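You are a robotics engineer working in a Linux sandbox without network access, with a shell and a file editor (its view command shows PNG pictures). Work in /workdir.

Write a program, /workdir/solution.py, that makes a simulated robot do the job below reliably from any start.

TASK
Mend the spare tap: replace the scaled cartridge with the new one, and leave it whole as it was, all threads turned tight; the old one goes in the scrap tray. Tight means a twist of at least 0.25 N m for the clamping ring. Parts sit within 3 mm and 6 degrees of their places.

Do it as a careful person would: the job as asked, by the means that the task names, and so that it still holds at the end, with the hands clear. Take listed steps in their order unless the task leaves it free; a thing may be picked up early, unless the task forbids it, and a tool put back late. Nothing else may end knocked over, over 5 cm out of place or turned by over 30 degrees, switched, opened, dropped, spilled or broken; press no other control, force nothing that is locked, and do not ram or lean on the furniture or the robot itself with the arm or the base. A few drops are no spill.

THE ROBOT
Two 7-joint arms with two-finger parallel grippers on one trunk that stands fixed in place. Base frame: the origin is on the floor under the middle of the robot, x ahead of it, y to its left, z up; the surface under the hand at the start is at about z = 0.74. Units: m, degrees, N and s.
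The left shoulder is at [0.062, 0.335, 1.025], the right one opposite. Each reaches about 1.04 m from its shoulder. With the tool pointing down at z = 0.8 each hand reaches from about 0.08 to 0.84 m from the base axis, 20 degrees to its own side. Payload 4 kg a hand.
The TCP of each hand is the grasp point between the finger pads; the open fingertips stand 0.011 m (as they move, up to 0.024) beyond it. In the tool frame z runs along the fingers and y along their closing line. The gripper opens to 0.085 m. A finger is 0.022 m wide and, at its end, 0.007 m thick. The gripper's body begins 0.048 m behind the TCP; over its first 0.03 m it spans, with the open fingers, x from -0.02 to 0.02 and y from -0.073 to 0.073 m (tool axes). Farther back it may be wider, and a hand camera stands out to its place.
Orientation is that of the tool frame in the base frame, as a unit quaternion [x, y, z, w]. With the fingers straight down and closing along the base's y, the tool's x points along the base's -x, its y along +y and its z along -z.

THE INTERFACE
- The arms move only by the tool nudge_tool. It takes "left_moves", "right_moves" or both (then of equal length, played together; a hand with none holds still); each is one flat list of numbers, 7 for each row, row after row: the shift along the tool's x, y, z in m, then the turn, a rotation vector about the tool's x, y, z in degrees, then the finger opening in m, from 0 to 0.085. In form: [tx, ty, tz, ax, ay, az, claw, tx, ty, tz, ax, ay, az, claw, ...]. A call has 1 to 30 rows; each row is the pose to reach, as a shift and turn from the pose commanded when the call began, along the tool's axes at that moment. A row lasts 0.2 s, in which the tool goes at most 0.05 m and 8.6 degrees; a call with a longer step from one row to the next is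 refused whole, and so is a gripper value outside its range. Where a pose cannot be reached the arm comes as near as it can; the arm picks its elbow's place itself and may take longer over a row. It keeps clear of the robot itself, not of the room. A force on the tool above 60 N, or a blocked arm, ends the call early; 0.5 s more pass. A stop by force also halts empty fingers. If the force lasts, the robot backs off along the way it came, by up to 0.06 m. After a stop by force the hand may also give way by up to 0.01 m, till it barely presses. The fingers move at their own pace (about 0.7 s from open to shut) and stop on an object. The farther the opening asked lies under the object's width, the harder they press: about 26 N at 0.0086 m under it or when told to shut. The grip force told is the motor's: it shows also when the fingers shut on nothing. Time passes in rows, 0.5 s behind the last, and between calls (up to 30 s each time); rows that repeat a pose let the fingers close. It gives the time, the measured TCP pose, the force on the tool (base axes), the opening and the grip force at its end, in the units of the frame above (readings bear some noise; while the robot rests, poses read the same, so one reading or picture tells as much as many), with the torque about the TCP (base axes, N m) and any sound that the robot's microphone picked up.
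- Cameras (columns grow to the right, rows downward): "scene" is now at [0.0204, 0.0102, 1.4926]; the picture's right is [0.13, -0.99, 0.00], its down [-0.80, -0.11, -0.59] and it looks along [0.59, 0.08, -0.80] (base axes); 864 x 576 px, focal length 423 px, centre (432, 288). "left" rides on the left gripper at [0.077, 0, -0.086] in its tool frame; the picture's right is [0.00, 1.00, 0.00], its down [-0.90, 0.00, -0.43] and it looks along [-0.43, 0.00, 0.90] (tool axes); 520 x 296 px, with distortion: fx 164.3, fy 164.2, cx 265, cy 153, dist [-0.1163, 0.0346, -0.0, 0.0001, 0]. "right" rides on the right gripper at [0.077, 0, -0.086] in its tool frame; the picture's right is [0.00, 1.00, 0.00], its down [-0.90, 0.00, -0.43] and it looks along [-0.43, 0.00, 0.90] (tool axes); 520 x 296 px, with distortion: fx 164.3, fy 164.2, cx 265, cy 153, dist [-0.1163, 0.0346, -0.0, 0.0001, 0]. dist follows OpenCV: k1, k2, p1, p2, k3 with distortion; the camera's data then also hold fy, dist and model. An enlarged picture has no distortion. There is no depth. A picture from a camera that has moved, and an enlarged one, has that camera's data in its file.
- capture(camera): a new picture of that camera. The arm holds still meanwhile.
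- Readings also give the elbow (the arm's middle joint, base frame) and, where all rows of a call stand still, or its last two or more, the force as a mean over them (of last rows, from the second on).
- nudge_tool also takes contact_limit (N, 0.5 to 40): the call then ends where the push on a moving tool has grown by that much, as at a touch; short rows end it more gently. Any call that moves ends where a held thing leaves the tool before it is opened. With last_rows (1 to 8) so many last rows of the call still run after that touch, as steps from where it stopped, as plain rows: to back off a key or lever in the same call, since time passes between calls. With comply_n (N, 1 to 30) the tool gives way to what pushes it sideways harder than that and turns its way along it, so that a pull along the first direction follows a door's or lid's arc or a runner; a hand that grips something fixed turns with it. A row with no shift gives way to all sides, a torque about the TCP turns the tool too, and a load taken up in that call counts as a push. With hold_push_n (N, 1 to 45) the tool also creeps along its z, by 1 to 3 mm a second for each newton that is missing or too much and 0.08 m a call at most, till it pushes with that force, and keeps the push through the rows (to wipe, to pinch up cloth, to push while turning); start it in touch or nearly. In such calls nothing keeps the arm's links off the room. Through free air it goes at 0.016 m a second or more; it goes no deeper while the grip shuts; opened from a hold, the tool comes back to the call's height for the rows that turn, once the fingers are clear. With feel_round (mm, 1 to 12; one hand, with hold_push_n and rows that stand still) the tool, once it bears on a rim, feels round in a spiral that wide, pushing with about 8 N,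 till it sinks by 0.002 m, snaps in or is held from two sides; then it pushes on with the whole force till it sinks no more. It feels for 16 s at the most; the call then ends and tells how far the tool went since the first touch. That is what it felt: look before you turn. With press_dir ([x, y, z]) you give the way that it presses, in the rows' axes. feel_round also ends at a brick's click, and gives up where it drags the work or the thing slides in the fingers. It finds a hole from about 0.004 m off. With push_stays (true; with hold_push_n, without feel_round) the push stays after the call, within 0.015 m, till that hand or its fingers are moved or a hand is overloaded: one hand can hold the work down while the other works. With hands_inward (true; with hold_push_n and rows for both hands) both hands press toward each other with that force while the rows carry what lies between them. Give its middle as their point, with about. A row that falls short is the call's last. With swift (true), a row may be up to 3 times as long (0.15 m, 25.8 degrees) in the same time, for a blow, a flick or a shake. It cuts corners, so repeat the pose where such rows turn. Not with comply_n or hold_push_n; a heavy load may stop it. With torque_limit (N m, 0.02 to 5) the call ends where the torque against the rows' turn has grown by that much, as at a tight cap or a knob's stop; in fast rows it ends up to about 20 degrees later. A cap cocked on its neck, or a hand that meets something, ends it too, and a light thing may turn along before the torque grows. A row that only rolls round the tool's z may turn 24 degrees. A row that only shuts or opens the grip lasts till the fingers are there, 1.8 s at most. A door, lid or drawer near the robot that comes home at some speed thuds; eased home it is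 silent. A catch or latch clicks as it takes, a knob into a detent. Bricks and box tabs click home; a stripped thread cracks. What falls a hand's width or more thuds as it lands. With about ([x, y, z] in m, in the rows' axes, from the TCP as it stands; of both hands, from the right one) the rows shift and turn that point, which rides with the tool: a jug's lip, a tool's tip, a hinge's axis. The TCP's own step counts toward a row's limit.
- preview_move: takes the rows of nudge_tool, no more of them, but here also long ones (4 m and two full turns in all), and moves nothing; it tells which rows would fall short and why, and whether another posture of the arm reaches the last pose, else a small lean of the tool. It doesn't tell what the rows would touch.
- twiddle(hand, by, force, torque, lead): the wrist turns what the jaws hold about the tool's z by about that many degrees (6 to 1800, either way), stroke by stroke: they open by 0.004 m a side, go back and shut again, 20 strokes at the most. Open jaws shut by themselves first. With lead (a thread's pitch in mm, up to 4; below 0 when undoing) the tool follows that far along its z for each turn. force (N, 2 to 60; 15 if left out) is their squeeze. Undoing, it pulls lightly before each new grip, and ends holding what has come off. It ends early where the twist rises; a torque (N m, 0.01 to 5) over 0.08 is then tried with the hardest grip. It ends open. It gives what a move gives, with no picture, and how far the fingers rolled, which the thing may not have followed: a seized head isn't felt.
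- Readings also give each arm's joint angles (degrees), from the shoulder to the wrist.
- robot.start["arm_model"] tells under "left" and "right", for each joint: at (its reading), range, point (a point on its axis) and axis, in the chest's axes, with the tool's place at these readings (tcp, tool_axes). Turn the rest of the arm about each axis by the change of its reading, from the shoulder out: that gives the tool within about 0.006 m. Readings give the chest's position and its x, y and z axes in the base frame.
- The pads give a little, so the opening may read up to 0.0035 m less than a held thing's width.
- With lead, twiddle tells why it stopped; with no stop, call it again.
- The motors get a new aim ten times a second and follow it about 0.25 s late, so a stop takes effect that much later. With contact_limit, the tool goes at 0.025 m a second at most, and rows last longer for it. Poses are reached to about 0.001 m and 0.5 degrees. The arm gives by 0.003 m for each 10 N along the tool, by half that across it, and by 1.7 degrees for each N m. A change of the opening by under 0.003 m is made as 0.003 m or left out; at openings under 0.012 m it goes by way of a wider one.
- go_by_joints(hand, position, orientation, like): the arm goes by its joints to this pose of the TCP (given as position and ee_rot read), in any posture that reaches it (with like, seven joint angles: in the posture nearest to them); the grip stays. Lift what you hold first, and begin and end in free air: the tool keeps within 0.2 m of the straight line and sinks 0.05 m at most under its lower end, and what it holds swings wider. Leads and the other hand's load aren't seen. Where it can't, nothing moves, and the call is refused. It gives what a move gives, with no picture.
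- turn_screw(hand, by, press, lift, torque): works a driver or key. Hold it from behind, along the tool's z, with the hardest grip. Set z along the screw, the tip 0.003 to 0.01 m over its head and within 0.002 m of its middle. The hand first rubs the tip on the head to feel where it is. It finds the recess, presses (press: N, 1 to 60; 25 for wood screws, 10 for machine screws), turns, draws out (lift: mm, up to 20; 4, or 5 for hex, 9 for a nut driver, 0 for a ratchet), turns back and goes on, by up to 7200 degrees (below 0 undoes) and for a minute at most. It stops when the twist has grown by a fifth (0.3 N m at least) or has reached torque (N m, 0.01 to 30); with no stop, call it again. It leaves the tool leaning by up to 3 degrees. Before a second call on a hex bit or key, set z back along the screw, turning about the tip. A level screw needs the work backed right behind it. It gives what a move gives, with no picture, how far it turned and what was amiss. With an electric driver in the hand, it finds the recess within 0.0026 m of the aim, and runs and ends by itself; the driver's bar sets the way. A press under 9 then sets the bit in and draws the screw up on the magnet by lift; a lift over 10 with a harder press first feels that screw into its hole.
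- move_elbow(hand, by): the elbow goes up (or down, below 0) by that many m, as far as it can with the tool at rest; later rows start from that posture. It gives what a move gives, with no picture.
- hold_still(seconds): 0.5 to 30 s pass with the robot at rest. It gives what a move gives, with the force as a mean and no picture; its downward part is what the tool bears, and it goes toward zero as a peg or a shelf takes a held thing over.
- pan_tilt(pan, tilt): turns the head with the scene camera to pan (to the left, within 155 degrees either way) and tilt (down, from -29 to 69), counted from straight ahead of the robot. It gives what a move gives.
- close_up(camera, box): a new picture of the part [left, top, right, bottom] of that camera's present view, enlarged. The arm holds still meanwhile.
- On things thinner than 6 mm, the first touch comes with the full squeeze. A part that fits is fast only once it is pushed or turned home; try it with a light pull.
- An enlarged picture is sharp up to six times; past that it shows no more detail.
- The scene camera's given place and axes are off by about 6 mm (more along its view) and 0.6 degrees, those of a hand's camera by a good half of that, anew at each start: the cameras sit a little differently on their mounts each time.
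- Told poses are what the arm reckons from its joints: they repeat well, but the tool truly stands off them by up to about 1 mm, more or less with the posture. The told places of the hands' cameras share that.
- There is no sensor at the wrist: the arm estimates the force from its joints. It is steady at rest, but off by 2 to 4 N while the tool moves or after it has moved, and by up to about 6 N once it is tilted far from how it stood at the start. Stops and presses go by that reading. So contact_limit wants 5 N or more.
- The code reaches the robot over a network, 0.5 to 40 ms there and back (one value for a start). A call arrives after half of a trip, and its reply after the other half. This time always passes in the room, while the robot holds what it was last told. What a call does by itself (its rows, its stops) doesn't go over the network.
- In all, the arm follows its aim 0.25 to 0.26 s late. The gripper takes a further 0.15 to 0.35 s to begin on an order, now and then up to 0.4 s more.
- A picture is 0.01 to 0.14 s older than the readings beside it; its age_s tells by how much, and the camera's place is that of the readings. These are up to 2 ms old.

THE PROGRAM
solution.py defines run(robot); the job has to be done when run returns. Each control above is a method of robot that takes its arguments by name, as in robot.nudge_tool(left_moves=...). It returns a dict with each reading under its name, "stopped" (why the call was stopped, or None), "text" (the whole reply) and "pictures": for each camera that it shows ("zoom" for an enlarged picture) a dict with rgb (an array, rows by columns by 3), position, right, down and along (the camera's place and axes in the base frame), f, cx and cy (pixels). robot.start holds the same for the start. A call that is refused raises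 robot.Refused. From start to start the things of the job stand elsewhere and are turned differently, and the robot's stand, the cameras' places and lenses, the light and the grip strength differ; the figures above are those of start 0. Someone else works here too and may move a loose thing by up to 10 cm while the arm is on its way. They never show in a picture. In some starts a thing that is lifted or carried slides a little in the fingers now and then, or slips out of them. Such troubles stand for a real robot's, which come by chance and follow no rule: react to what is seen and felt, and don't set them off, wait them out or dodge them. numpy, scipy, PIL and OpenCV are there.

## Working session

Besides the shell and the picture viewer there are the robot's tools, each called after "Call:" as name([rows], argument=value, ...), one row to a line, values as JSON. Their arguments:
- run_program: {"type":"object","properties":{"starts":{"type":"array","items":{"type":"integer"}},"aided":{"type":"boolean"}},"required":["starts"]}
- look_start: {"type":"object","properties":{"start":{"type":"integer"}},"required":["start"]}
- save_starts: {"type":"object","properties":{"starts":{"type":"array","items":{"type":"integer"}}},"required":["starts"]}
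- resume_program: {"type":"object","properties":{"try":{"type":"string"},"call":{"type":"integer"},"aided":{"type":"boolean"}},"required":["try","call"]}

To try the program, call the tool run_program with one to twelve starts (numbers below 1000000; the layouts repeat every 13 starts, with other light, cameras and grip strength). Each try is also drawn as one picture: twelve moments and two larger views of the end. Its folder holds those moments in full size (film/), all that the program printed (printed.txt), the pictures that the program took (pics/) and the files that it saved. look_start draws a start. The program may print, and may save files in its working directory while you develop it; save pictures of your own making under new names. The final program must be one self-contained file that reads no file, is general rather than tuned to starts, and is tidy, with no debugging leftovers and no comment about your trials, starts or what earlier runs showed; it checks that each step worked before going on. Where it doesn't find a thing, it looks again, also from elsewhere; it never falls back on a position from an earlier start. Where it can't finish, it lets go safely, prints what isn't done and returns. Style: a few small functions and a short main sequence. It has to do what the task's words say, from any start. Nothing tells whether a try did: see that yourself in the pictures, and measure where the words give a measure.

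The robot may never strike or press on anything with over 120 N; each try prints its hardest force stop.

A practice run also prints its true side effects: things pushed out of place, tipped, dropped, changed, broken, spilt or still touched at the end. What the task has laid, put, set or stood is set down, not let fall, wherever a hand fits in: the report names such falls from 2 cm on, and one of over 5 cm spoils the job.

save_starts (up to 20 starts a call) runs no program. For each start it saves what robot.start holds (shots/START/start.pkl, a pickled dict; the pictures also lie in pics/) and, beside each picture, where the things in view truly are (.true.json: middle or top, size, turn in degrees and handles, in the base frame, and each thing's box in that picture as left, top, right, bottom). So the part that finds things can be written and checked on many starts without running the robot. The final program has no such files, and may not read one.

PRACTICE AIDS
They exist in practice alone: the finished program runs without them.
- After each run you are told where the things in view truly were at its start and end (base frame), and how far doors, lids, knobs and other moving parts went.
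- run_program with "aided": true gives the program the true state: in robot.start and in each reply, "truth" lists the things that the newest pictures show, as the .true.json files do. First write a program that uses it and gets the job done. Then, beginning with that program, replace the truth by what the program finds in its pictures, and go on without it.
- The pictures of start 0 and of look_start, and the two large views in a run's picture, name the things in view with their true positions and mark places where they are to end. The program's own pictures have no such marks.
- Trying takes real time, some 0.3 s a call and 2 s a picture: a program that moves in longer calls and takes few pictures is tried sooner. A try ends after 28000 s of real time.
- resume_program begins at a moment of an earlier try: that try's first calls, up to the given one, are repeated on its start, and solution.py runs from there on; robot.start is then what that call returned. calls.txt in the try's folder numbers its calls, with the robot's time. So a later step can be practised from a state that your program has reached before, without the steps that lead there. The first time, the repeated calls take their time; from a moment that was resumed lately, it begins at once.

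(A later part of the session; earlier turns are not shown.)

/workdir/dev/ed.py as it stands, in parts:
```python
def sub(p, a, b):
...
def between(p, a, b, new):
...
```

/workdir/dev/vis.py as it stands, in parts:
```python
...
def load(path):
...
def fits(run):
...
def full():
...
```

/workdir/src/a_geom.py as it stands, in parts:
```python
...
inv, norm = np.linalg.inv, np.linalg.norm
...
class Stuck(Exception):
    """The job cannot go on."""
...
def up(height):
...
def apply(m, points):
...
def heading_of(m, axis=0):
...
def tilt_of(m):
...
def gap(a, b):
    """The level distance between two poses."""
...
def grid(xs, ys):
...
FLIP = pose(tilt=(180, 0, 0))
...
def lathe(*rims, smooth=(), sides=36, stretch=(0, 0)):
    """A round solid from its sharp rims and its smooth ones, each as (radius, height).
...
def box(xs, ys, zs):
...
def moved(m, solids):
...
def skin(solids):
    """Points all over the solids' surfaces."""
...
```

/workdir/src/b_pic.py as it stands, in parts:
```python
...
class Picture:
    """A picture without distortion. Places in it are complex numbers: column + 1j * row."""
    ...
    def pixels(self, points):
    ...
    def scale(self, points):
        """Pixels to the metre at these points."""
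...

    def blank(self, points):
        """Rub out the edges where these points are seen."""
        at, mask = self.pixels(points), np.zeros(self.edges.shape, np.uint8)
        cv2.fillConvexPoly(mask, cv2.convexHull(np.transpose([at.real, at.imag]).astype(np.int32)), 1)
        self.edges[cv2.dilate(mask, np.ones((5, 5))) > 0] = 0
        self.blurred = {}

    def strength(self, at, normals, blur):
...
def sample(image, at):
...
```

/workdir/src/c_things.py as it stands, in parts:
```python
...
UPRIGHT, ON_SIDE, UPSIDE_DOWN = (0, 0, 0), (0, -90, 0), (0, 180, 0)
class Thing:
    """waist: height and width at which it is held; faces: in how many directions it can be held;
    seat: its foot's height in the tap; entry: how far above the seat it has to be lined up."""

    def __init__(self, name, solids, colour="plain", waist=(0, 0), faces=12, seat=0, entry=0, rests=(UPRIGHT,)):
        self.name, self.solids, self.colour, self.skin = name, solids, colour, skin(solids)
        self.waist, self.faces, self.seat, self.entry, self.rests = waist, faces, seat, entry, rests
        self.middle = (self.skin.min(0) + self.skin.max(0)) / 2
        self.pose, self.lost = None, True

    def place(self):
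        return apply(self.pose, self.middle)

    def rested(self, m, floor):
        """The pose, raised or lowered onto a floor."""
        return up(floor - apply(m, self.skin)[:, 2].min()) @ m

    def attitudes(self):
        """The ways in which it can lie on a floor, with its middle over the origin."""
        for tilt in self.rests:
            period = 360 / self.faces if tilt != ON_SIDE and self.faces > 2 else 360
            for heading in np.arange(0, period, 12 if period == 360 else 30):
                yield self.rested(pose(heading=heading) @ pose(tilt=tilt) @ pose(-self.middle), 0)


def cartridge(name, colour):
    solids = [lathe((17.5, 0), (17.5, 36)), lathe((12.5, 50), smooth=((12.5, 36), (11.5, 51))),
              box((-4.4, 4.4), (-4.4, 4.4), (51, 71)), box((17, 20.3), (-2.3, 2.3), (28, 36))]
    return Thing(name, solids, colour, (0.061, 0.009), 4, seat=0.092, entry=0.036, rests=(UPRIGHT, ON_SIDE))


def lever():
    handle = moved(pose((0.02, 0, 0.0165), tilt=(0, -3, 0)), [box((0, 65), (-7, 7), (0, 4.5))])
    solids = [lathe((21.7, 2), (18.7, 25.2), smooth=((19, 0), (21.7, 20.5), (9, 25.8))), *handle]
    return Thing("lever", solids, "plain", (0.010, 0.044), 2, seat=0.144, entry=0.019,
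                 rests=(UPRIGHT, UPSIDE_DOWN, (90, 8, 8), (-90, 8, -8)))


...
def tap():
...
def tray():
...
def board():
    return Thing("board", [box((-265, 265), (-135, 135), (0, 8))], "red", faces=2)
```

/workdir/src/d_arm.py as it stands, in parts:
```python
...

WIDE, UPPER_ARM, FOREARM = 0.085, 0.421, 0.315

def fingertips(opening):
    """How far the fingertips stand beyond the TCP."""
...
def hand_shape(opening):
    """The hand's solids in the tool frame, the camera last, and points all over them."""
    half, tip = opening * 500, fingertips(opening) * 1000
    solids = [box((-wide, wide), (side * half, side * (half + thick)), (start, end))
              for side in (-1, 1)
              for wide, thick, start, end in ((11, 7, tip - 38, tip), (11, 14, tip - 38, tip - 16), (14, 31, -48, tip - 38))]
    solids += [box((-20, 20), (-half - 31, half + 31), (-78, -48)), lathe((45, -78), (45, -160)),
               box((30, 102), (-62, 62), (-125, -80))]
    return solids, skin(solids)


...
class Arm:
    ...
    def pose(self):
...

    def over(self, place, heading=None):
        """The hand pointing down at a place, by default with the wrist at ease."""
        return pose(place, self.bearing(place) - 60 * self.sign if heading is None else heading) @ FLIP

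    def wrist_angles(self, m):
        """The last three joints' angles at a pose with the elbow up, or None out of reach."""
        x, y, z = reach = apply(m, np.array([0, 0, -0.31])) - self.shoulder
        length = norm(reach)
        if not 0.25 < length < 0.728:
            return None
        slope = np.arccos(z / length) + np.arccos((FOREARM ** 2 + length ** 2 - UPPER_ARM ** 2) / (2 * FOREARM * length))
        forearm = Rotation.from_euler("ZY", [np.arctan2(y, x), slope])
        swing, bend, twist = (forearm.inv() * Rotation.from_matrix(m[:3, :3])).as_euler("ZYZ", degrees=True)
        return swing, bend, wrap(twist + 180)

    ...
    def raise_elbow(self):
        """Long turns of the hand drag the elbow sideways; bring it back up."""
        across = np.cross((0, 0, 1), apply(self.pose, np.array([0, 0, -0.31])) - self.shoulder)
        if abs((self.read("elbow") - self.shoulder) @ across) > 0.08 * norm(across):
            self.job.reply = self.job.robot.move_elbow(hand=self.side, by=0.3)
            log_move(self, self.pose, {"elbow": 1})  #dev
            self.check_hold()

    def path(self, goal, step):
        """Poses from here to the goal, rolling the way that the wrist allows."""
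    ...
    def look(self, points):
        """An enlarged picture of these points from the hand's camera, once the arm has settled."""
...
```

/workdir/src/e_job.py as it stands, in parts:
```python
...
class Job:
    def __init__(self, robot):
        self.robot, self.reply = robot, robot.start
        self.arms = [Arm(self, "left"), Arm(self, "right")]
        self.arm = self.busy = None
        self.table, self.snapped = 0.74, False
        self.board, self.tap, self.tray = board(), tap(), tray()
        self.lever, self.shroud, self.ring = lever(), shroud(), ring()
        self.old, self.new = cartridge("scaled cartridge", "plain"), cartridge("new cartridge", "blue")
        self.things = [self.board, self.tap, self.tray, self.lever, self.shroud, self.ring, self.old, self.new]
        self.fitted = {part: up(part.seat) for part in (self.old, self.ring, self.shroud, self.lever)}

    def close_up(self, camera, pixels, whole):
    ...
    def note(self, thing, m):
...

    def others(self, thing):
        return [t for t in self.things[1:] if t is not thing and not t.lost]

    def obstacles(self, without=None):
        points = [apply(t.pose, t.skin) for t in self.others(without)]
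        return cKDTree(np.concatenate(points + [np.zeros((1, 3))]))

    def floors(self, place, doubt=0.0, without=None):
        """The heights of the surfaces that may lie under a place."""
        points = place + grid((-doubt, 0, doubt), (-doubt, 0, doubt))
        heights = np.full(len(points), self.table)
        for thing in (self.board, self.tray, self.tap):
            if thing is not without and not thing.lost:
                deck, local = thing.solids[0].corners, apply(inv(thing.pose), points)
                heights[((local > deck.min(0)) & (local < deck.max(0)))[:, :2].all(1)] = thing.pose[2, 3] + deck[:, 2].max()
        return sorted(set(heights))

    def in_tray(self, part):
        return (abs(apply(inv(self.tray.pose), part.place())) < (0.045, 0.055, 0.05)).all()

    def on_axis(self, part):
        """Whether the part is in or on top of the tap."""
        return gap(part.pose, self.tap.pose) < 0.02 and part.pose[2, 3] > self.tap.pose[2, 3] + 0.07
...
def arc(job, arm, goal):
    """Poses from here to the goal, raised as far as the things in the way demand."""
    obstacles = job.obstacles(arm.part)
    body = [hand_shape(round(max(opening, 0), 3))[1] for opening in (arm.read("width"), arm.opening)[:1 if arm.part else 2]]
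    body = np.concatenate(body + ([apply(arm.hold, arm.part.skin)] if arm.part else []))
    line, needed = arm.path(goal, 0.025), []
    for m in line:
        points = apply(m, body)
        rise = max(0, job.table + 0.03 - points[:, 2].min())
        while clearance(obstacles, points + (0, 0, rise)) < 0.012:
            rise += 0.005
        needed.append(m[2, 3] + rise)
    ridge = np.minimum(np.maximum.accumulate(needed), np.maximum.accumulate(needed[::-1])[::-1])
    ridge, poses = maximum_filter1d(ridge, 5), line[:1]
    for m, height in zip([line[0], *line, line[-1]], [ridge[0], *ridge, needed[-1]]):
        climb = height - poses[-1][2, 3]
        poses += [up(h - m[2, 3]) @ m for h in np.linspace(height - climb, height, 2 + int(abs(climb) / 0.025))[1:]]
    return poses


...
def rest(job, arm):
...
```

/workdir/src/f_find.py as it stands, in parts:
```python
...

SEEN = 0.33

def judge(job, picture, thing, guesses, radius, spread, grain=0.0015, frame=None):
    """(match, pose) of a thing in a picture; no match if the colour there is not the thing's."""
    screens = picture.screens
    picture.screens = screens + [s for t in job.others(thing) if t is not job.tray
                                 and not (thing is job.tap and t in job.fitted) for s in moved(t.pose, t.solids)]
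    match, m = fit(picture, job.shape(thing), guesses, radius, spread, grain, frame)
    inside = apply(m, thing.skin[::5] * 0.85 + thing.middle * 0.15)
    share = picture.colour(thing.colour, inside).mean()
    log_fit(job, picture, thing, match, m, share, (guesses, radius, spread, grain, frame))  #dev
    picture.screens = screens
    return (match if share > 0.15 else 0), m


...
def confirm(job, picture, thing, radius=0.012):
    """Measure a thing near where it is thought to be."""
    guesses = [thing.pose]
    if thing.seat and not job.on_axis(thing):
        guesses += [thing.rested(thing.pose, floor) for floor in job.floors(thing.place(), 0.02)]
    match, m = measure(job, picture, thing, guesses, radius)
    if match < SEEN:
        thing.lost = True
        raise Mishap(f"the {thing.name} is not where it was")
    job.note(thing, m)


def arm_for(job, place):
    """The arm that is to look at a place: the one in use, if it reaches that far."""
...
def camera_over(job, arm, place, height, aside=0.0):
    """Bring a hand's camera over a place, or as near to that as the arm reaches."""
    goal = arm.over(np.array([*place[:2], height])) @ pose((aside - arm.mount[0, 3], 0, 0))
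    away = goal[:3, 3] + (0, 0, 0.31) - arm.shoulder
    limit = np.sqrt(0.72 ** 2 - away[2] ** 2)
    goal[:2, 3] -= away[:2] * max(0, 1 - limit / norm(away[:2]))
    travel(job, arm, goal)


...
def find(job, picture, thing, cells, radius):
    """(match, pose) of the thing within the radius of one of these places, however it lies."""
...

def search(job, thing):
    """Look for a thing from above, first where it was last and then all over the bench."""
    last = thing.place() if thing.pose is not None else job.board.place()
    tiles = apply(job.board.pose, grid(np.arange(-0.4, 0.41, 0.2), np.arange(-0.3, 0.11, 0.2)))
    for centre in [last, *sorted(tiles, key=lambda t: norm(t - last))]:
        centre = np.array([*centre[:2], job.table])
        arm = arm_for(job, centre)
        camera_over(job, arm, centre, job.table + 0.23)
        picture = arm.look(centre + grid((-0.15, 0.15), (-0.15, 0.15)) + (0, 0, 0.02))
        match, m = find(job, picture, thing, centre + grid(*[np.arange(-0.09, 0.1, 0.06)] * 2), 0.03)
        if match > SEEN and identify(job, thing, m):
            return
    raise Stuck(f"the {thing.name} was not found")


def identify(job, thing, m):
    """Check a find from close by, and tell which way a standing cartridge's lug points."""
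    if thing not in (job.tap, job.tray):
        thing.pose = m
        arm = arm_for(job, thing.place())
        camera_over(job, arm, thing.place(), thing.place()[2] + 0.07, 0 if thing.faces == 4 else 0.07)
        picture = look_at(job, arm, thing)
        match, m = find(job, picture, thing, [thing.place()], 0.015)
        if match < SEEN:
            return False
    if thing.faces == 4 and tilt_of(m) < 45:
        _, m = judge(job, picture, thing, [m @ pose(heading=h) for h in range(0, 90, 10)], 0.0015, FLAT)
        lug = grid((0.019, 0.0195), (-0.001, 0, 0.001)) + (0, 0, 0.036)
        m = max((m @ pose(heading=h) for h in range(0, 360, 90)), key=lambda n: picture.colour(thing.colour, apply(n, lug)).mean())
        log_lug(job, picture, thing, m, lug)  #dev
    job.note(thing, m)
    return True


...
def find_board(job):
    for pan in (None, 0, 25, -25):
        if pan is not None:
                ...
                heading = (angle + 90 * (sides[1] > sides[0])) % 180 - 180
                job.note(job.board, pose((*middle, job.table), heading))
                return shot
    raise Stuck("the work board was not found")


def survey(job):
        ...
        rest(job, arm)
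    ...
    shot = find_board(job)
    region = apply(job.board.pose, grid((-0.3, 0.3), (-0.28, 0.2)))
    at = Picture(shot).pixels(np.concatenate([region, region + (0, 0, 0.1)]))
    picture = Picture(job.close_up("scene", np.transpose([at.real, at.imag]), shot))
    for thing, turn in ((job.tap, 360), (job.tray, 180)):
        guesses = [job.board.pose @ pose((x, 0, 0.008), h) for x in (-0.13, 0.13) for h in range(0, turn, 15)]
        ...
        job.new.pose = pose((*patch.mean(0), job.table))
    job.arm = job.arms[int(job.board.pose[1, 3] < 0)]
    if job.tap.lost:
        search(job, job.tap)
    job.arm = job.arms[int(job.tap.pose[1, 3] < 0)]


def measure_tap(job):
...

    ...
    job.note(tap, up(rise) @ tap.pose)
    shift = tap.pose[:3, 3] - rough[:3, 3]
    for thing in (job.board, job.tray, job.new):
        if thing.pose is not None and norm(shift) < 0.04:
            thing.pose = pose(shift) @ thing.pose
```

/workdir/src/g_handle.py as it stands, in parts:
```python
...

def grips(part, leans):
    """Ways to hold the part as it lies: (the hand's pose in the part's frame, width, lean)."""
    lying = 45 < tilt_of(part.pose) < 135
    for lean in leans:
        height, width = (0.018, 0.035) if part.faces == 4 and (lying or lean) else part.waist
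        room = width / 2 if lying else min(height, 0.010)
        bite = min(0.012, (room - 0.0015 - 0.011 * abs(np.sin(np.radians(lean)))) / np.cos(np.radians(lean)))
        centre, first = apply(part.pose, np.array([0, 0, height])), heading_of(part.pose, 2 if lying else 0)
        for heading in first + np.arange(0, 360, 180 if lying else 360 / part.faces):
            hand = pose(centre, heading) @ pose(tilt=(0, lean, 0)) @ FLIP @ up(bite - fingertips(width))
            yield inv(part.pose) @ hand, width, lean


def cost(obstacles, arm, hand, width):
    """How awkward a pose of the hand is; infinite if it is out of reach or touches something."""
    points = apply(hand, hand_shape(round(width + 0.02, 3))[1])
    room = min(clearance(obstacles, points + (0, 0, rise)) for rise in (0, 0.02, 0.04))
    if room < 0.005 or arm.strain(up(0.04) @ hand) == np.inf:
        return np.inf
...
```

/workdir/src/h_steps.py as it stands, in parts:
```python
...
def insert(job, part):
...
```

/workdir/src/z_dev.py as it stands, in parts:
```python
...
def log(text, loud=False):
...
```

```bash
cd /workdir; python3 - <<'E'
import json,glob
for s in range(13):
    f=sorted(glob.glob(f"shots/{s}/**/*scene*.true.json",recursive=True))
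    d=json.load(open(f[0]))
    if s==0: print(json.dumps(d)[:2500])
    L=d if isinstance(d,list) else d.get("things",d)
    print(s,[(t['name'][:10],t.get('centre') or t.get('top'),t.get('yaw')) for t in L if not any(k in t['name'] for k in('cartr','lever','shroud','ring'))])
E
```

```text
{"time_s": 0.0, "things": [{"name": "new cartridge", "centre": [0.471, -0.118, 0.757], "size": [0.035, 0.038, 0.071], "yaw": 95.0, "tilt": 90, "foot_top_z": [0.737, 0.778], "box": [515, 317, 534, 354]}, {"name": "domed shroud", "centre": [0.643, 0.06, 0.878], "size": [0.053, 0.053, 0.027], "yaw": 0.0, "tilt": 0, "foot_top_z": [0.864, 0.891], "box": [433, 217, 460, 238]}, {"name": "mixer lever", "centre": [0.643, 0.027, 0.905], "size": [0.044, 0.11, 0.026], "yaw": 0.0, "tilt": 0, "foot_top_z": [0.892, 0.918], "box": [436, 202, 492, 226]}, {"name": "tap scrap", "top": [0.608, 0.23, 0.752], "size": [0.094, 0.114], "yaw": -90.0}]}
0 [('tap scrap', [0.608, 0.23, 0.752], -90.0)]
1 [('tap scrap', [0.558, 0.23, 0.752], -90.0), ('scrap tray', [0.558, 0.23, 0.76], -90.0), ('spare tap', [0.593, 0.026, 0.812], 0.0)]
2 [('tap scrap', [0.608, 0.13, 0.752], -90.0), ('scrap tray', [0.608, 0.13, 0.76], -90.0), ('spare tap', [0.643, -0.074, 0.812], 0.0), ('red work b', [0.663, -0.065, 0.744], -90.0)]
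3 [('tap scrap', [0.608, 0.13, 0.752], -90.0), ('spare tap', [0.643, -0.073, 0.812], 0.0)]
4 [('tap scrap', [0.558, 0.23, 0.752], -90.0), ('spare tap', [0.593, 0.027, 0.812], 0.0)]
5 [('tap scrap', [0.608, 0.23, 0.752], -90.0), ('spare tap', [0.643, 0.026, 0.812], 0.0)]
6 [('tap scrap', [0.558, 0.08, 0.752], -90.0), ('scrap tray', [0.558, 0.08, 0.76], -90.0), ('spare tap', [0.593, -0.124, 0.812], 0.0)]
7 [('tap scrap', [0.608, 0.18, 0.752], -90.0)]
8 [('tap scrap', [0.608, 0.18, 0.752], -90.0), ('scrap tray', [0.608, 0.18, 0.76], -90.0)]
9 [('tap scrap', [0.608, 0.23, 0.752], -90.0), ('scrap tray', [0.608, 0.23, 0.76], -90.0)]
10 [('tap scrap', [0.558, 0.28, 0.752], -90.0)]
11 [('tap scrap', [0.608, 0.18, 0.752], -90.0)]
12 [('tap scrap', [0.658, 0.08, 0.752], -90.0)]
```

```bash
cd /workdir/dev; OMP_NUM_THREADS=1 python3 - <<'E'
from vis import *
import glob
for r in sorted(glob.glob("/workdir/runs/0[12]*")):
    if not os.path.exists(r+"/log.txt"): continue
    m=[l.strip()[:110] for l in open(r+"/log.txt") if "MISHAP" in l]
    if m: print(os.path.basename(r), m[:8])
E
```

```text
017_start0 ['127  200.6 MISHAP the scrap tray is not where it was', '135  214.2 MISHAP the scrap tray is not where it was', '428  535.2 MISHAP the shroud did not snap home', '465  582.1 MISHAP the lever sat askew in the hand', '475  607.4 MISHAP the lever is not where it was', '485  632.6 MISHAP the lever is not where it was', '497  657.1 MISHAP the lever is not where it was', '507  681.1 MISHAP the lever is not where it was']
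018_start10 ['112  206.8 MISHAP the new cartridge slipped out of the hand']
018_start12 ['209  381.6 MISHAP the shroud is not where it was', '232  422.7 MISHAP the shroud did not snap home']
019_start13 ['20   36.9 MISHAP the tap was not seen well', '36   57.3 MISHAP the tap was not seen well', '52   78.2 MISHAP the tap was not seen well', '67   96.7 MISHAP the tap was not seen well', '82  115.5 MISHAP the tap was not seen well', '98  135.8 MISHAP the tap was not seen well']
019_start14 ['20   37.2 MISHAP the tap was not seen well', '36   58.4 MISHAP the tap was not seen well', '52   80.4 MISHAP the tap was not seen well', '68  102.0 MISHAP the tap was not seen well', '84  123.1 MISHAP the tap was not seen well', '100  144.9 MISHAP the tap was not seen well']
019_start16 ['18   32.8 MISHAP the tap was not seen well', '32   49.2 MISHAP the tap was not seen well', '46   66.2 MISHAP the tap was not seen well', '60   83.0 MISHAP the tap was not seen well', '74   99.6 MISHAP the tap was not seen well', '88  116.5 MISHAP the tap was not seen well']
019_start17 ['7   20.0 MISHAP the tap is not where it was', '26  118.5 MISHAP the tap is not where it was', '38  164.9 MISHAP the tap is not where it was', '50  209.8 MISHAP the tap is not where it was', '62  253.6 MISHAP the tap is not where it was', '74  299.3 MISHAP the tap is not where it was']
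019_start20 ['6   18.6 MISHAP the tap is not where it was']
019_start24 ['121  226.2 MISHAP the clamping ring slipped out of the hand', '134  245.7 MISHAP the clamping ring slipped out of the hand']
020_start14 ['49   92.2 MISHAP the lever slipped out of the hand', '221  388.6 MISHAP the shroud slipped out of the hand']
020_start17 ['29   50.5 MISHAP the arm met something on its way', '30   53.1 MISHAP the arm met something on its way']
020_start20 ['109  193.4 MISHAP the scaled cartridge is not where it was', '142  275.1 MISHAP the scaled cartridge is not where it was', '155  294.8 MISHAP the scaled cartridge is not where it was', '164  310.6 MISHAP the scaled cartridge is not where it was', '173  325.9 MISHAP the scaled cartridge is not where it was', '182  341.0 MISHAP the scaled cartridge is not where it was']
020_start25 ['223  389.1 MISHAP the lever is not where it was']
020_start30 ['29   51.1 MISHAP the arm met something on its way', '30   53.2 MISHAP the arm met something on its way', '31   55.3 MISHAP the arm met something on its way']
```

```bash
cd /workdir/dev; OMP_NUM_THREADS=1 python3 - <<'E'
from vis import *
import glob
seen={}
for r in sorted(glob.glob("/workdir/runs/0[12][089]*")):
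    if not os.path.exists(r+"/fits.pkl"): continue
    s=int(r.split("start")[1])%13
    try: F=fits(r)
    except Exception as e: continue
    for f in F:
        for n,t in (f.get("all") or {}).items():
            if n not in ("new cartridge","domed shroud","mixer lever","clamping ring","scaled cartridge","tap scrap","scrap tray"):
                seen.setdefault((s,n),t)
for k in sorted(seen): 
    t=seen[k]; print(k, t.get("centre") or t.get("top"), t.get("size"), t.get("yaw"), t.get("tilt"), t.get("foot_top_z"))
E
sed -n 1,60p ../runs/020_start17/printed.txt | cut -c1-400
```

```text
(0, 'red work board') [0.663, 0.035, 0.744] [0.53, 0.27, 0.008] -90.0 0 [0.74, 0.748]
(0, 'spare tap') [0.643, 0.027, 0.812] [0.124, 0.197, 0.128] 0.0 0 [0.748, 0.876]
(0, 'spare tap leaflet') [0.944, 0.14, 0.873] [0.42, 0.193, 0.265] -86.0 0 [0.74, 1.005]
(1, 'red work board') [0.613, 0.035, 0.744] [0.53, 0.27, 0.008] -90.0 0 [0.74, 0.748]
(1, 'spare tap') [0.593, 0.026, 0.812] [0.124, 0.197, 0.128] 0.0 0 [0.748, 0.876]
(1, 'spare tap leaflet') [0.868, -0.02, 0.873] [0.42, 0.193, 0.265] -90.0 0 [0.74, 1.005]
(2, 'red work board') [0.663, -0.065, 0.744] [0.53, 0.27, 0.008] -90.0 0 [0.74, 0.748]
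(2, 'spare tap') [0.643, -0.074, 0.812] [0.124, 0.197, 0.128] 0.0 0 [0.748, 0.876]
(2, 'spare tap leaflet') [0.946, -0.083, 0.873] [0.42, 0.193, 0.265] -86.0 0 [0.74, 1.005]
(3, 'red work board') [0.663, -0.065, 0.744] [0.53, 0.27, 0.008] -90.0 0 [0.74, 0.748]
(3, 'spare tap') [0.643, -0.073, 0.812] [0.124, 0.197, 0.128] 0.0 0 [0.748, 0.876]
(3, 'spare tap leaflet') [0.938, 0.001, 0.873] [0.42, 0.193, 0.265] -86.0 0 [0.74, 1.005]
(4, 'red work board') [0.613, 0.035, 0.744] [0.53, 0.27, 0.008] -90.0 0 [0.74, 0.748]
(4, 'spare tap') [0.593, 0.026, 0.812] [0.124, 0.197, 0.128] 0.0 0 [0.748, 0.876]
(4, 'spare tap leaflet') [0.883, 0.081, 0.873] [0.42, 0.193, 0.265] -88.0 0 [0.74, 1.005]
(5, 'red work board') [0.663, 0.035, 0.744] [0.53, 0.27, 0.008] -90.0 0 [0.74, 0.748]
(5, 'spare tap') [0.643, 0.026, 0.812] [0.124, 0.197, 0.128] 0.0 0 [0.748, 0.876]
(5, 'spare tap leaflet') [0.925, -0.048, 0.873] [0.42, 0.193, 0.265] -93.0 0 [0.74, 1.005]
(6, 'red work board') [0.613, -0.115, 0.744] [0.53, 0.27, 0.008] -90.0 0 [0.74, 0.748]
(6, 'spare tap') [0.593, -0.124, 0.812] [0.124, 0.197, 0.128] 0.0 0 [0.748, 0.876]
(6, 'spare tap leaflet') [0.893, -0.034, 0.873] [0.42, 0.193, 0.265] -85.0 0 [0.74, 1.005]
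(7, 'red work board') [0.663, -0.015, 0.744] [0.53, 0.27, 0.008] -90.0 0 [0.74, 0.748]
(7, 'spare tap') [0.643, -0.023, 0.812] [0.124, 0.197, 0.128] 0.0 0 [0.748, 0.876]
(7, 'spare tap leaflet') [0.927, -0.063, 0.873] [0.42, 0.193, 0.265] -91.0 0 [0.74, 1.005]
(8, 'red work board') [0.663, -0.015, 0.744] [0.53, 0.27, 0.008] -90.0 0 [0.74, 0.748]
(8, 'spare tap') [0.643, -0.023, 0.812] [0.124, 0.197, 0.128] 0.0 0 [0.748, 0.876]
(8, 'spare tap leaflet') [0.933, -0.077, 0.873] [0.42, 0.193, 0.265] -88.0 0 [0.74, 1.005]
(9, 'red work board') [0.663, 0.035, 0.744] [0.53, 0.27, 0.008] -90.0 0 [0.74, 0.748]
(9, 'spare tap') [0.643, 0.027, 0.812] [0.124, 0.197, 0.128] 0.0 0 [0.748, 0.876]
(9, 'spare tap leaflet') [0.936, 0.043, 0.873] [0.42, 0.193, 0.265] -86.0 0 [0.74, 1.005]
(10, 'red work board') [0.613, 0.085, 0.744] [0.53, 0.27, 0.008] -90.0 0 [0.74, 0.748]
(10, 'spare tap') [0.593, 0.076, 0.812] [0.124, 0.197, 0.128] 0.0 0 [0.748, 0.876]
(10, 'spare tap leaflet') [0.898, 0.16, 0.873] [0.42, 0.193, 0.265] -90.0 0 [0.74, 1.005]
(11, 'red work board') [0.663, -0.015, 0.744] [0.53, 0.27, 0.008] -90.0 0 [0.74, 0.748]
(11, 'spare tap') [0.643, -0.024, 0.812] [0.124, 0.197, 0.128] 0.0 0 [0.748, 0.876]
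(11, 'spare tap leaflet') [0.957, -0.028, 0.873] [0.42, 0.193, 0.265] -91.0 0 [0.74, 1.005]
(12, 'red work board') [0.713, -0.115, 0.744] [0.53, 0.27, 0.008] -90.0 0 [0.74, 0.748]
(12, 'spare tap') [0.693, -0.123, 0.812] [0.124, 0.197, 0.128] 0.0 0 [0.748, 0.876]
(12, 'spare tap leaflet') [0.984, -0.083, 0.873] [0.42, 0.193, 0.265] -94.0 0 [0.74, 1.005]
Trying again: the arm met something on its way.
  29   50.5 MISHAP the arm met something on its way
Trying again: the arm met something on its way.
  30   53.1 MISHAP the arm met something on its way
The tap is mended.
 260  421.8 END real 643
```

```bash
cd /workdir/dev; cp -r ../src /tmp/src_020; for s in 020:14 019:24 018:10; do r=${s%:*}; k=${s#*:}; grep -n -B4 -A2 "MISHAP.*slipped" ../runs/${r}_start$k/log.txt | grep -v TRUTH | cut -c1-260; echo; done; grep -n "FIT.*ring" ../runs/019_start24/log.txt | cut -c1-200; grep -c . ../runs/020_start14/calls.txt; head -12 ../runs/020_start14/calls.txt | cut -c1-200
```

```text
53-  46   87.5    l p=[0.5927 0.0599 0.9158] h=-90.3 tilt=0.5 err= F=[2.1, 0.9, 0.8] Tz=-0.06 w=0.0442 wr=56 q56=12,72  
54-  47   88.8    l p=[0.5916 0.0593 0.9343] h=-90.5 tilt=0.3 err=[-1.1 -0.6 -1.5] F=[-0.8, 0.1, -2.2] Tz=-0.09 w=0.0442 wr=56 q56=12,75  ['heard: pop']
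55-  48   90.6    l p=[0.5207 0.0159 0.9435] h=-90.3 tilt=0.5 err=[111.2  68.8 149.7] F=[1.4, 0.3, -0.6] Tz=0.02 w=0.0333 wr=48 q56=12,71  ['heard: thud', 'stopped in row 7 (left hand): the held thing left the tool; the commanded pose is now the measured o']
56-  49   92.2    l p=[0.5207 0.0161 0.9437] h=-90.3 tilt=0.5 err= F=[1.0, 0.1, -0.5] Tz=0.03 w=0.064 wr=48 q56=12,71  
57:  49   92.2 MISHAP the lever slipped out of the hand
58-  50   93.9    l p=[0.53   0.0598 0.9693] h=-97.0 tilt=0.1 err=[ 0.2 -0.1 -0.1] F=[0.3, -0.4, 0.1] Tz=-0.13 w=0.064 wr=59 q56=12,74  
59-  52   94.9 FIT 17 lever match=0.54 col=0.77 p=[ 0.3967 -0.1049  0.7652] h=-7.7 tilt=180.0 TRUE [0.431, -0.106, 0.753] yaw 85.0 tilt 0 err=[-2.6  1.1 -0.7]
--
260- 218  382.9    l p=[0.4108 0.1274 0.7625] h=-89.5 tilt=0.0 err=[-0.6  0.5  0.7] F=[0.7, 0.6, 1.5] Tz=-0.06 w=0.073 wr=66 q56=-7,27 {'contact_limit': 8} 
261- 219  384.8    l p=[0.4106 0.1275 0.7626] h=-89.5 tilt=0.2 err= F=[0.5, 0.6, 1.4] Tz=-0.07 w=0.0528 wr=66 q56=-7,27  
262- 220  386.9    l p=[0.4848 0.0999 0.8675] h=-89.8 tilt=0.3 err=[-110.    39.5  -80. ] F=[0.9, -0.5, -1.5] Tz=-0.02 w=0.0285 wr=66 q56=-6,52  ['stopped in row 8 (left hand): the held thing left the tool; the commanded pose is now the measured o']
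263- 221  388.6    l p=[0.4847 0.0998 0.8675] h=-89.7 tilt=0.3 err= F=[0.6, 0.2, -1.0] Tz=-0.01 w=0.0733 wr=66 q56=-6,52  
264: 221  388.6 MISHAP the shroud slipped out of the hand
265- 222  391.1    l p=[0.483  0.1762 0.9694] h=-88.8 tilt=0.2 err=[0.2 0.6 0. ] F=[-0.5, -1.0, -0.8] Tz=-0.06 w=0.0733 wr=73 q56=-4,65  
266- 224  392.1 FIT 46 shroud match=0.56 col=0.42 p=[0.4794 0.2233 0.7778] h=179.1 tilt=90.0 TRUE [0.514, 0.097, 0.775] yaw 93.0 tilt 90 err=[-21.2 126.1   2.8]

165- 118  220.8    l p=[0.4607 0.1318 0.7636] h=-88.5 tilt=0.3 err=[0.3 0.6 0.2] F=[1.8, 0.0, -0.7] Tz=0.22 w=0.068 wr=52 q56=12,33 {'contact_limit': 8} 
166- 119  222.6    l p=[0.4608 0.1315 0.7639] h=-88.5 tilt=0.1 err= F=[0.9, 0.7, 1.4] Tz=0.02 w=0.0473 wr=52 q56=12,33  
167- 120  224.5    l p=[0.5193 0.092  0.8405] h=-88.5 tilt=0.1 err=[-123.9   82.7 -110.4] F=[1.0, -1.1, 0.6] Tz=-0.04 w=0.0196 wr=53 q56=10,52  ['stopped in row 7 (left hand): the held thing left the tool; the commanded pose is now the measured o']
168- 121  226.2    l p=[0.5192 0.092  0.8404] h=-88.5 tilt=0.1 err= F=[0.7, -1.1, 0.8] Tz=-0.04 w=0.0669 wr=53 q56=10,52  
169: 121  226.2 MISHAP the clamping ring slipped out of the hand
170- 122  229.0    l p=[0.5164 0.1678 0.9703] h=-87.7 tilt=0.3 err=[ 0.5 -0.5  0. ] F=[2.4, 0.3, 0.2] Tz=0.03 w=0.0669 wr=62 q56=7,68  
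171- 123  229.0 FIT 29 clamping ring match=0.87 col=0.25 p=[0.4706 0.111  0.7403] h=1.4 tilt=0.0 TRUE [0.47, 0.112, 0.747] yaw 27.0 tilt 0 err=[ 0.6 -1.   0.8]
--
184- 131  240.7    l p=[0.4696 0.1102 0.7641] h=-87.6 tilt=0.2 err=[ 0.1 -0.1  0.7] F=[-0.5, 0.7, 0.2] Tz=0.25 w=0.0669 wr=48 q56=13,35 {'contact_limit': 8} 
185- 132  242.5    l p=[0.4692 0.1102 0.7642] h=-87.6 tilt=0.1 err= F=[0.2, 2.1, -1.0] Tz=0.05 w=0.0473 wr=48 q56=13,35  
186- 133  243.9    l p=[0.4934 0.097  0.8134] h=-87.6 tilt=0.2 err=[-149.8   87.9 -137.8] F=[-0.2, 2.0, -1.7] Tz=-0.06 w=0.0253 wr=51 q56=10,45  ['stopped in row 5 (left hand): the held thing left the tool; the commanded pose is now the measured o']
187- 134  245.7    l p=[0.4937 0.0968 0.8134] h=-87.6 tilt=0.2 err= F=[0.2, 1.0, -0.4] Tz=-0.01 w=0.0664 wr=51 q56=10,45  
188: 134  245.7 MISHAP the clamping ring slipped out of the hand
189- 135  248.4    l p=[0.4912 0.1744 0.9709] h=-88.2 tilt=0.1 err=[0.1 0.8 0.6] F=[0.1, -0.6, -0.9] Tz=0.02 w=0.0664 wr=62 q56=7,66  
190- 136  248.4 FIT 38 clamping ring match=0.88 col=0.35 p=[0.4567 0.1141 0.7403] h=-0.5 tilt=0.0 TRUE [0.456, 0.114, 0.747] yaw 24.0 tilt 0 err=[0.7 0.1 0.8]

147- 109  202.4    l p=[0.4925 0.001  0.8227] h=-124.2 tilt=0.0 err=[ 0.1 -0.5 -1.3] F=[1.6, -0.9, 1.8] Tz=0.26 w=0.0289 wr=89 q56=-2,52 {'contact_limit': 8} 
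148- 110  203.7    l p=[0.4925 0.0013 0.8242] h=-124.2 tilt=0.0 err= F=[1.8, -1.4, 2.9] Tz=0.18 w=0.0091 wr=89 q56=-2,52  
149- 111  205.5    l p=[0.5236 0.0355 0.8987] h=-113.6 tilt=0.4 err=[-69.7 -73.2 -67.5] F=[0.0, 0.7, -1.0] Tz=0.24 w=0.0 wr=85 q56=-5,64  ['stopped in row 6 (left hand): the held thing left the tool; the commanded pose is now the measured o']
150- 112  206.8    l p=[0.5237 0.0354 0.8988] h=-113.6 tilt=0.3 err= F=[0.1, 0.9, -1.3] Tz=0.27 w=0.0289 wr=85 q56=-5,64  
151: 112  206.8 MISHAP the new cartridge slipped out of the hand
152- 113  209.1    l p=[0.5265 0.1104 0.9695] h=-92.8 tilt=0.2 err=[0.1 0.  0.3] F=[1.4, -2.2, -1.5] Tz=0.19 w=0.0289 wr=73 q56=-6,71  
153- 114  209.1 FIT 23 new cartridge match=0.36 col=0.92 p=[0.4725 0.0154 0.7566] h=-37.9 tilt=90.0 TRUE [0.444, 0.037, 0.756] yaw -142.0 tilt 99 err=[ 4.5 -4.9  2.1]

162: 116  217.8 FIT 27 clamping ring match=0.58 col=0.65 p=[0.4604 0.1312 0.7403] h=61.6 tilt=0.1 TRUE [0.461, 0.133, 0.747] yaw 23.0 tilt 0 err=[-0.6 -1.8  0.8]
163: 116  217.8 FIT 28 clamping ring match=0.64 col=0.64 p=[0.4604 0.1317 0.7393] h=61.4 tilt=0.4 TRUE [0.461, 0.133, 0.747] yaw 23.0 tilt 0 err=[-0.6 -1.2 -0.2]
171: 123  229.0 FIT 29 clamping ring match=0.87 col=0.25 p=[0.4706 0.111  0.7403] h=1.4 tilt=0.0 TRUE [0.47, 0.112, 0.747] yaw 27.0 tilt 0 err=[ 0.6 -1.   0.8]
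172: 123  229.0 FIT 30 clamping ring match=0.88 col=0.24 p=[0.47   0.1111 0.74  ] h=1.4 tilt=3.1 TRUE [0.47, 0.112, 0.747] yaw 27.0 tilt 0 err=[ 0.4 -0.9  0.5]
173: 123  229.0 FIT 31 clamping ring match=0.00 col=0.00 p=[0.6372 0.0031 0.8663] h=-89.7 tilt=0.0 TRUE [0.47, 0.112, 0.747] yaw 27.0 tilt 0 err=[ 167.2 -108.9  126.8]
175: 125  231.5 FIT 32 clamping ring match=0.73 col=0.52 p=[0.4711 0.1125 0.7403] h=0.7 tilt=0.0 TRUE [0.47, 0.112, 0.747] yaw 27.0 tilt 0 err=[1.1 0.5 0.8]
176: 125  231.5 FIT 33 clamping ring match=0.73 col=0.52 p=[0.4705 0.1121 0.7389] h=1.5 tilt=1.0 TRUE [0.47, 0.112, 0.747] yaw 27.0 tilt 0 err=[ 0.6  0.1 -0.6]
178: 127  235.8 FIT 34 clamping ring match=0.65 col=0.68 p=[0.4699 0.1103 0.7403] h=1.7 tilt=0.0 TRUE [0.47, 0.112, 0.747] yaw 27.0 tilt 0 err=[-0.1 -1.7  0.8]
179: 127  235.8 FIT 35 clamping ring match=0.65 col=0.68 p=[0.4699 0.1103 0.7401] h=2.3 tilt=0.5 TRUE [0.47, 0.112, 0.747] yaw 27.0 tilt 0 err=[-0.1 -1.6  0.6]
181: 129  237.7 FIT 36 clamping ring match=0.62 col=0.67 p=[0.4695 0.1103 0.7403] h=2.3 tilt=0.0 TRUE [0.47, 0.112, 0.747] yaw 27.0 tilt 0 err=[-0.5 -1.7  0.8]
182: 129  237.7 FIT 37 clamping ring match=0.67 col=0.67 p=[0.4695 0.1106 0.7396] h=2.8 tilt=0.4 TRUE [0.47, 0.112, 0.747] yaw 27.0 tilt 0 err=[-0.5 -1.3  0.1]
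190: 136  248.4 FIT 38 clamping ring match=0.88 col=0.35 p=[0.4567 0.1141 0.7403] h=-0.5 tilt=0.0 TRUE [0.456, 0.114, 0.747] yaw 24.0 tilt 0 err=[0.7 0.1 0.8]
191: 136  248.4 FIT 39 clamping ring match=0.88 col=0.35 p=[0.4564 0.1141 0.7398] h=-0.5 tilt=1.1 TRUE [0.456, 0.114, 0.747] yaw 24.0 tilt 0 err=[0.5 0.1 0.3]
193: 138  251.8 FIT 40 clamping ring match=0.61 col=0.67 p=[0.4565 0.1126 0.7403] h=1.0 tilt=0.0 TRUE [0.456, 0.114, 0.747] yaw 24.0 tilt 0 err=[ 0.5 -1.4  0.8]
194: 138  251.8 FIT 41 clamping ring match=0.66 col=0.67 p=[0.4565 0.1128 0.7396] h=1.4 tilt=0.5 TRUE [0.456, 0.114, 0.747] yaw 24.0 tilt 0 err=[ 0.5 -1.1  0.1]
196: 140  253.7 FIT 42 clamping ring match=0.58 col=0.68 p=[0.456  0.1132 0.7403] h=1.7 tilt=0.0 TRUE [0.456, 0.114, 0.747] yaw 24.0 tilt 0 err=[-0.  -0.8  0.8]
197: 140  253.7 FIT 43 clamping ring match=0.66 col=0.68 p=[0.456  0.1137 0.7392] h=2.3 tilt=0.4 TRUE [0.456, 0.114, 0.747] yaw 24.0 tilt 0 err=[-0.1 -0.2 -0.3]
202: 145  262.6 FIT 44 clamping ring match=0.62 col=0.66 p=[0.6429 0.0097 0.9262] h=2.8 tilt=0.3 TRUE [0.643, 0.01, 0.936] yaw 24.0 tilt 0 err=[-0.1 -0.3 -2.3]
234
1 4.4 s nudge_tool
2 5.4 s hold_still
3 5.5 s close_up
4 9.7 s nudge_tool
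5 10.8 s hold_still
6 10.8 s close_up
7 11.0 s capture
8 11.2 s close_up
9 19.9 s nudge_tool
10 20.9 s hold_still
11 21.0 s close_up
12 22.1 s nudge_tool
```

```bash
cd /workdir/runs/020_start14; ls pics | head -8; python3 -c "
import cv2,glob
for f in sorted(glob.glob('pics/*.png'))[:8]: print(f, cv2.imread(f).shape)"
```

```text
000_left.json
000_left.png
000_right.json
000_right.png
000_scene.json
000_scene.png
004_zoom.json
004_zoom.png
pics/000_left.png (296, 520, 3)
pics/000_right.png (296, 520, 3)
pics/000_scene.png (576, 864, 3)
pics/004_zoom.png (295, 520, 3)
pics/008_zoom.png (295, 520, 3)
pics/009_scene.png (576, 864, 3)
pics/010_zoom.png (576, 864, 3)
pics/014_zoom.png (295, 520, 3)
```

```bash
cd /workdir/dev; cat > /tmp/e1.py <<'E'
import sys; sys.path.insert(0, "/workdir/dev")
from ed import *
# picture: cover
sub("b_pic.py", '''    def blank(self, points):
        """Rub out the edges where these points are seen."""
        at, mask = self.pixels(points), np.zeros(self.edges.shape, np.uint8)
        cv2.fillConvexPoly(mask, cv2.convexHull(np.transpose([at.real, at.imag]).astype(np.int32)), 1)
        self.edges[cv2.dilate(mask, np.ones((5, 5))) > 0] = 0
        self.blurred = {}
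''', '''    def cover(self, points, margin):
        """The patch in which these points are seen, widened by a margin in pixels."""
        at, mask = self.pixels(points), np.zeros(self.edges.shape, np.uint8)
        cv2.fillConvexPoly(mask, cv2.convexHull(np.transpose([at.real, at.imag]).astype(np.int32)), 1)
        return cv2.dilate(mask, np.ones((2 * margin + 1,) * 2)) > 0

    def blank(self, points):
        """Rub out the edges where these points are seen."""
        self.edges[self.cover(points, 2)] = 0
        self.blurred = {}
''')
# things
sub("c_things.py", '''    """waist: height and width at which it is held; faces: in how many directions it can be held;
    seat: its foot's height in the tap; entry: how far above the seat it has to be lined up."""

    def __init__(self, name, solids, colour="plain", waist=(0, 0), faces=12, seat=0, entry=0, rests=(UPRIGHT,)):
        self.name, self.solids, self.colour, self.skin = name, solids, colour, skin(solids)
        self.waist, self.faces, self.seat, self.entry, self.rests = waist, faces, seat, entry, rests
''', '''    """waist: height and width at which it is held; belly: the same when it lies on its side;
    faces: in how many directions it can be held; seat: its foot's height in the tap;
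    entry: how far above the seat it has to be lined up; rests: how it can lie on a floor."""

    def __init__(self, name, solids, colour="plain", waist=None, belly=None, faces=12, seat=0, entry=0, rests=(UPRIGHT,)):
        self.name, self.solids, self.colour, self.skin = name, solids, colour, skin(solids)
        self.waist, self.belly, self.faces = waist, belly or waist, faces
        self.seat, self.entry, self.rests = seat, entry, rests
''')
sub("c_things.py", "(0.061, 0.009), 4, seat=0.092", "(0.061, 0.009), (0.018, 0.035), 4, seat=0.092")
sub("c_things.py", "(0.010, 0.044), 2, seat", "(0.010, 0.044), (-0.002, 0.044), 2, seat")
sub("c_things.py", '''    return Thing("board", [box((-265, 265), (-135, 135), (0, 8))], "red", faces=2)
''', '''    return Thing("board", [box((-265, 265), (-135, 135), (0, 8))], "red", faces=2)


def leaflet():
    """The room that is left for the leaflet behind the board, in the board's frame."""
    return Thing("leaflet", moved(pose((0, 0.155, 0), tilt=(-12, 0, 0)), [box((-350, 350), (0, 1), (0, 275))]))
''')
# arm
sub("d_arm.py", "lathe((45, -78), (45, -160))", "lathe((45, -78), (55, -160), (55, -360))")
sub("d_arm.py", '''"""The hand's solids in the tool frame, the camera last, and points all over them."""''',
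    '''"""The hand's solids in the tool frame, the wrist and camera last, and points all over them."""''')
sub("d_arm.py", '''    def over(self, place, heading=None):''', '''    def stretch(self, place):
        """From the shoulder to the wrist, with the hand pointing down at a place."""
        return place + (0, 0, WRIST) - self.shoulder

    def over(self, place, heading=None):''')
sub("d_arm.py", "WIDE, UPPER_ARM, FOREARM = 0.085, 0.421, 0.315", "WIDE, UPPER_ARM, FOREARM, WRIST = 0.085, 0.421, 0.315, 0.31")
sub("d_arm.py", "reach = apply(m, np.array([0, 0, -0.31]))", "reach = apply(m, np.array([0, 0, -WRIST]))")
sub("d_arm.py", "apply(self.pose, np.array([0, 0, -0.31]))", "apply(self.pose, np.array([0, 0, -WRIST]))")
# job
sub("e_job.py", '''        self.board, self.tap, self.tray = board(), tap(), tray()
''', '''        self.bench = self.first_view = None
        self.board, self.tap, self.tray, self.leaflet = board(), tap(), tray(), leaflet()
''')
sub("e_job.py", '''        self.things = [self.board, self.tap, self.tray, self.lever, self.shroud, self.ring, self.old, self.new]
''', '''        self.parts = [self.lever, self.shroud, self.ring, self.old, self.new]
        self.things = [self.board, self.tap, self.tray, self.leaflet, *self.parts]
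''')
between("e_job.py", "    def others(self, thing):", "    def in_tray", '''    def others(self, thing):
        return [t for t in self.things if t is not thing and not t.lost]

    def obstacles(self, without, above):
        """Points on all other things, as far as they rise above a height."""
        points = np.concatenate([apply(t.pose, t.skin) for t in self.others(without)] + [np.full((1, 3), 9)])
        return cKDTree(points[points[:, 2] > above])

    def floor_under(self, places, without=None):
        """The height of the surface under each place."""
        heights = np.full(len(places), self.table)
        for thing in (self.board, self.tray, self.tap):
            if thing is not without and not thing.lost:
                deck, local = thing.solids[0].corners, apply(inv(thing.pose), places)
                heights[((local > deck.min(0)) & (local < deck.max(0)))[:, :2].all(1)] = thing.pose[2, 3] + deck[:, 2].max()
        return heights

    def floors(self, place, doubt, without=None):
        """The heights of the surfaces that may lie under a place."""
        return sorted(set(self.floor_under(place + grid((-doubt, 0, doubt), (-doubt, 0, doubt)), without)))

''')
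sub("e_job.py", "obstacles = job.obstacles(arm.part)\n", "obstacles = job.obstacles(arm.part, job.table + 0.015)\n")
# finding
sub("f_find.py", "for t in job.others(thing) if t is not job.tray\n", "for t in job.others(thing) if t not in (job.tray, job.board)\n")
sub("f_find.py", "away = goal[:3, 3] + (0, 0, 0.31) - arm.shoulder", "away = arm.stretch(goal[:3, 3])")
between("f_find.py", "def search(job, thing):", "def identify", '''def overview(job):
    """An enlarged picture of the bench from the head's camera, with the hands out of the way."""
    if job.busy:
        rest(job, job.busy)
    return Picture(job.close_up("scene", *job.bench))


def changes(job):
    """Places where the bench looks otherwise than at first, though no part is known to be there."""
    first = job.first_view
    before, now = (cv2.GaussianBlur(p.rgb.astype(np.float32), (0, 0), 1.5) + 20 for p in (first, overview(job)))
    change = (norm(now / before - np.median(now / before), axis=2) > 0.1).astype(np.float32)
    for part in job.parts:
        for m in [job.tap.pose @ up(part.seat)] + [part.pose] * (not part.lost):
            change[first.cover(apply(m, part.skin), 8)] = 0
    places = apply(job.board.pose, grid(np.arange(-0.42, 0.42, 0.004), np.arange(-0.33, 0.16, 0.004)))
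    places[:, 2] = job.floor_under(places) + 0.015
    share = sample(cv2.GaussianBlur(change, (0, 0), 0.012 * first.scale(places)), first.pixels(places)[None])[0]
    log_changes(job, before, now, change)  #dev
    while share.max() > 0.2:
        place = places[share.argmax()]
        log(f"CHANGE {place} {share.max():.2f}")  #dev
        share[norm(places - place, axis=1) < 0.045] = 0
        yield place


def suspects(job, thing):
    """Places where a lost thing may be, likeliest first, each with how far around it to look."""
    last = (thing if thing.pose is not None else job.board).place()
    if thing.seat:
        places = sorted(changes(job), key=lambda place: norm(place - last))[:6]
        yield from ((place, 0.03) for place in [*places, last, job.tap.pose[:3, 3]])
    tiles = apply(job.board.pose, grid(np.arange(-0.4, 0.41, 0.2), np.arange(-0.35, 0.06, 0.2)))
    yield from ((place, 0.12) for place in [last, *sorted(tiles, key=lambda tile: norm(tile - last))])


def search(job, thing):
    """Look for a thing from above with a hand's camera, wherever it may be."""
    for place, reach in suspects(job, thing):
        centre, arm, wide = np.array([*place[:2], job.table + 0.02]), arm_for(job, place), reach + 0.045
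        camera_over(job, arm, centre, job.table + 0.23)
        picture = arm.look(centre + grid((-wide, wide), (-wide, wide)))
        match, m = find(job, picture, thing, centre + grid(*[np.arange(0.03 - reach, reach, 0.06)] * 2), 0.03)
        if match > SEEN and identify(job, thing, m):
            return
    raise Stuck(f"the {thing.name} was not found")


''')
sub("f_find.py", '''        if match < SEEN:
            return False''', '''        if match < SURE:
            return False''')
sub("f_find.py", "SEEN = 0.33", "SEEN, SURE = 0.33, 0.42")
sub("f_find.py", '''    region = apply(job.board.pose, grid((-0.3, 0.3), (-0.28, 0.2)))
    at = Picture(shot).pixels(np.concatenate([region, region + (0, 0, 0.1)]))
    picture = Picture(job.close_up("scene", np.transpose([at.real, at.imag]), shot))
''', '''    at = Picture(shot).pixels(apply(job.board.pose, grid((-0.36, 0.36), (-0.33, 0.3))))
    job.bench = np.transpose([at.real, at.imag]), shot
    job.first_view = picture = overview(job)
''')
sub("f_find.py", '''    job.arm = job.arms[int(job.board.pose[1, 3] < 0)]
    if job.tap.lost:
        search(job, job.tap)
    job.arm = job.arms[int(job.tap.pose[1, 3] < 0)]
''', '''    for thing in (job.tap, job.tray):
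        if thing.lost:
            search(job, thing)
    job.arm = min(job.arms, key=lambda arm: max(norm(arm.stretch(job.tap.pose[:3, 3] + (0, 0, 0.21))),
                                                norm(arm.stretch(job.tray.pose[:3, 3] + (0, 0, 0.08))) - 0.02))
''')
sub("f_find.py", '''                job.note(job.board, pose((*middle, job.table), heading))
''', '''                for thing in (job.board, job.leaflet):
                    job.note(thing, pose((*middle, job.table), heading))
''')
sub("f_find.py", '''    shift = tap.pose[:3, 3] - rough[:3, 3]
    for thing in (job.board, job.tray, job.new):
        if thing.pose is not None and norm(shift) < 0.04:
            thing.pose = pose(shift) @ thing.pose
''', '''    if gap(tap.pose, rough) < 0.04:
        shift = pose(tap.pose[:3, 3] - rough[:3, 3])
        job.first_view.camera = shift @ job.first_view.camera
        for thing in (job.board, job.leaflet, job.tray, job.new):
            thing.pose = None if thing.pose is None else shift @ thing.pose
''')
# handling
between("g_handle.py", "def grips(part, leans):", "def cost(", '''def grips(part, leans):
    """Ways to hold the part as it lies: (the hand's pose in the part's frame, width, lean)."""
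    for lean in leans:
        (height, width), first, step = part.belly if lean else part.waist, heading_of(part.pose), 360 / part.faces
        if tilt_of(part.pose) > 135:
            height, first = 0.008, first + 90
        elif lean and tilt_of(part.pose) < 45:
            height = max(height, part.waist[0] % 0.02)
        bite = (min(height, 0.010) - 0.0015 - 0.011 * abs(np.sin(np.radians(lean)))) / np.cos(np.radians(lean))
        if 45 <= tilt_of(part.pose) <= 135:
            (height, width), first, step = part.belly, heading_of(part.pose, 2), 180
            bite = max(height - 0.006, 0.004)
        for heading in first + np.arange(0, 360, step):
            hand = pose(apply(part.pose, np.array([0, 0, height])), heading, (0, 0, 0)) @ pose(tilt=(0, lean, 0)) @ FLIP
            yield inv(part.pose) @ hand @ up(bite - fingertips(width)), width, lean


''')
E
python3 /tmp/e1.py
```

```text
(no output)
```

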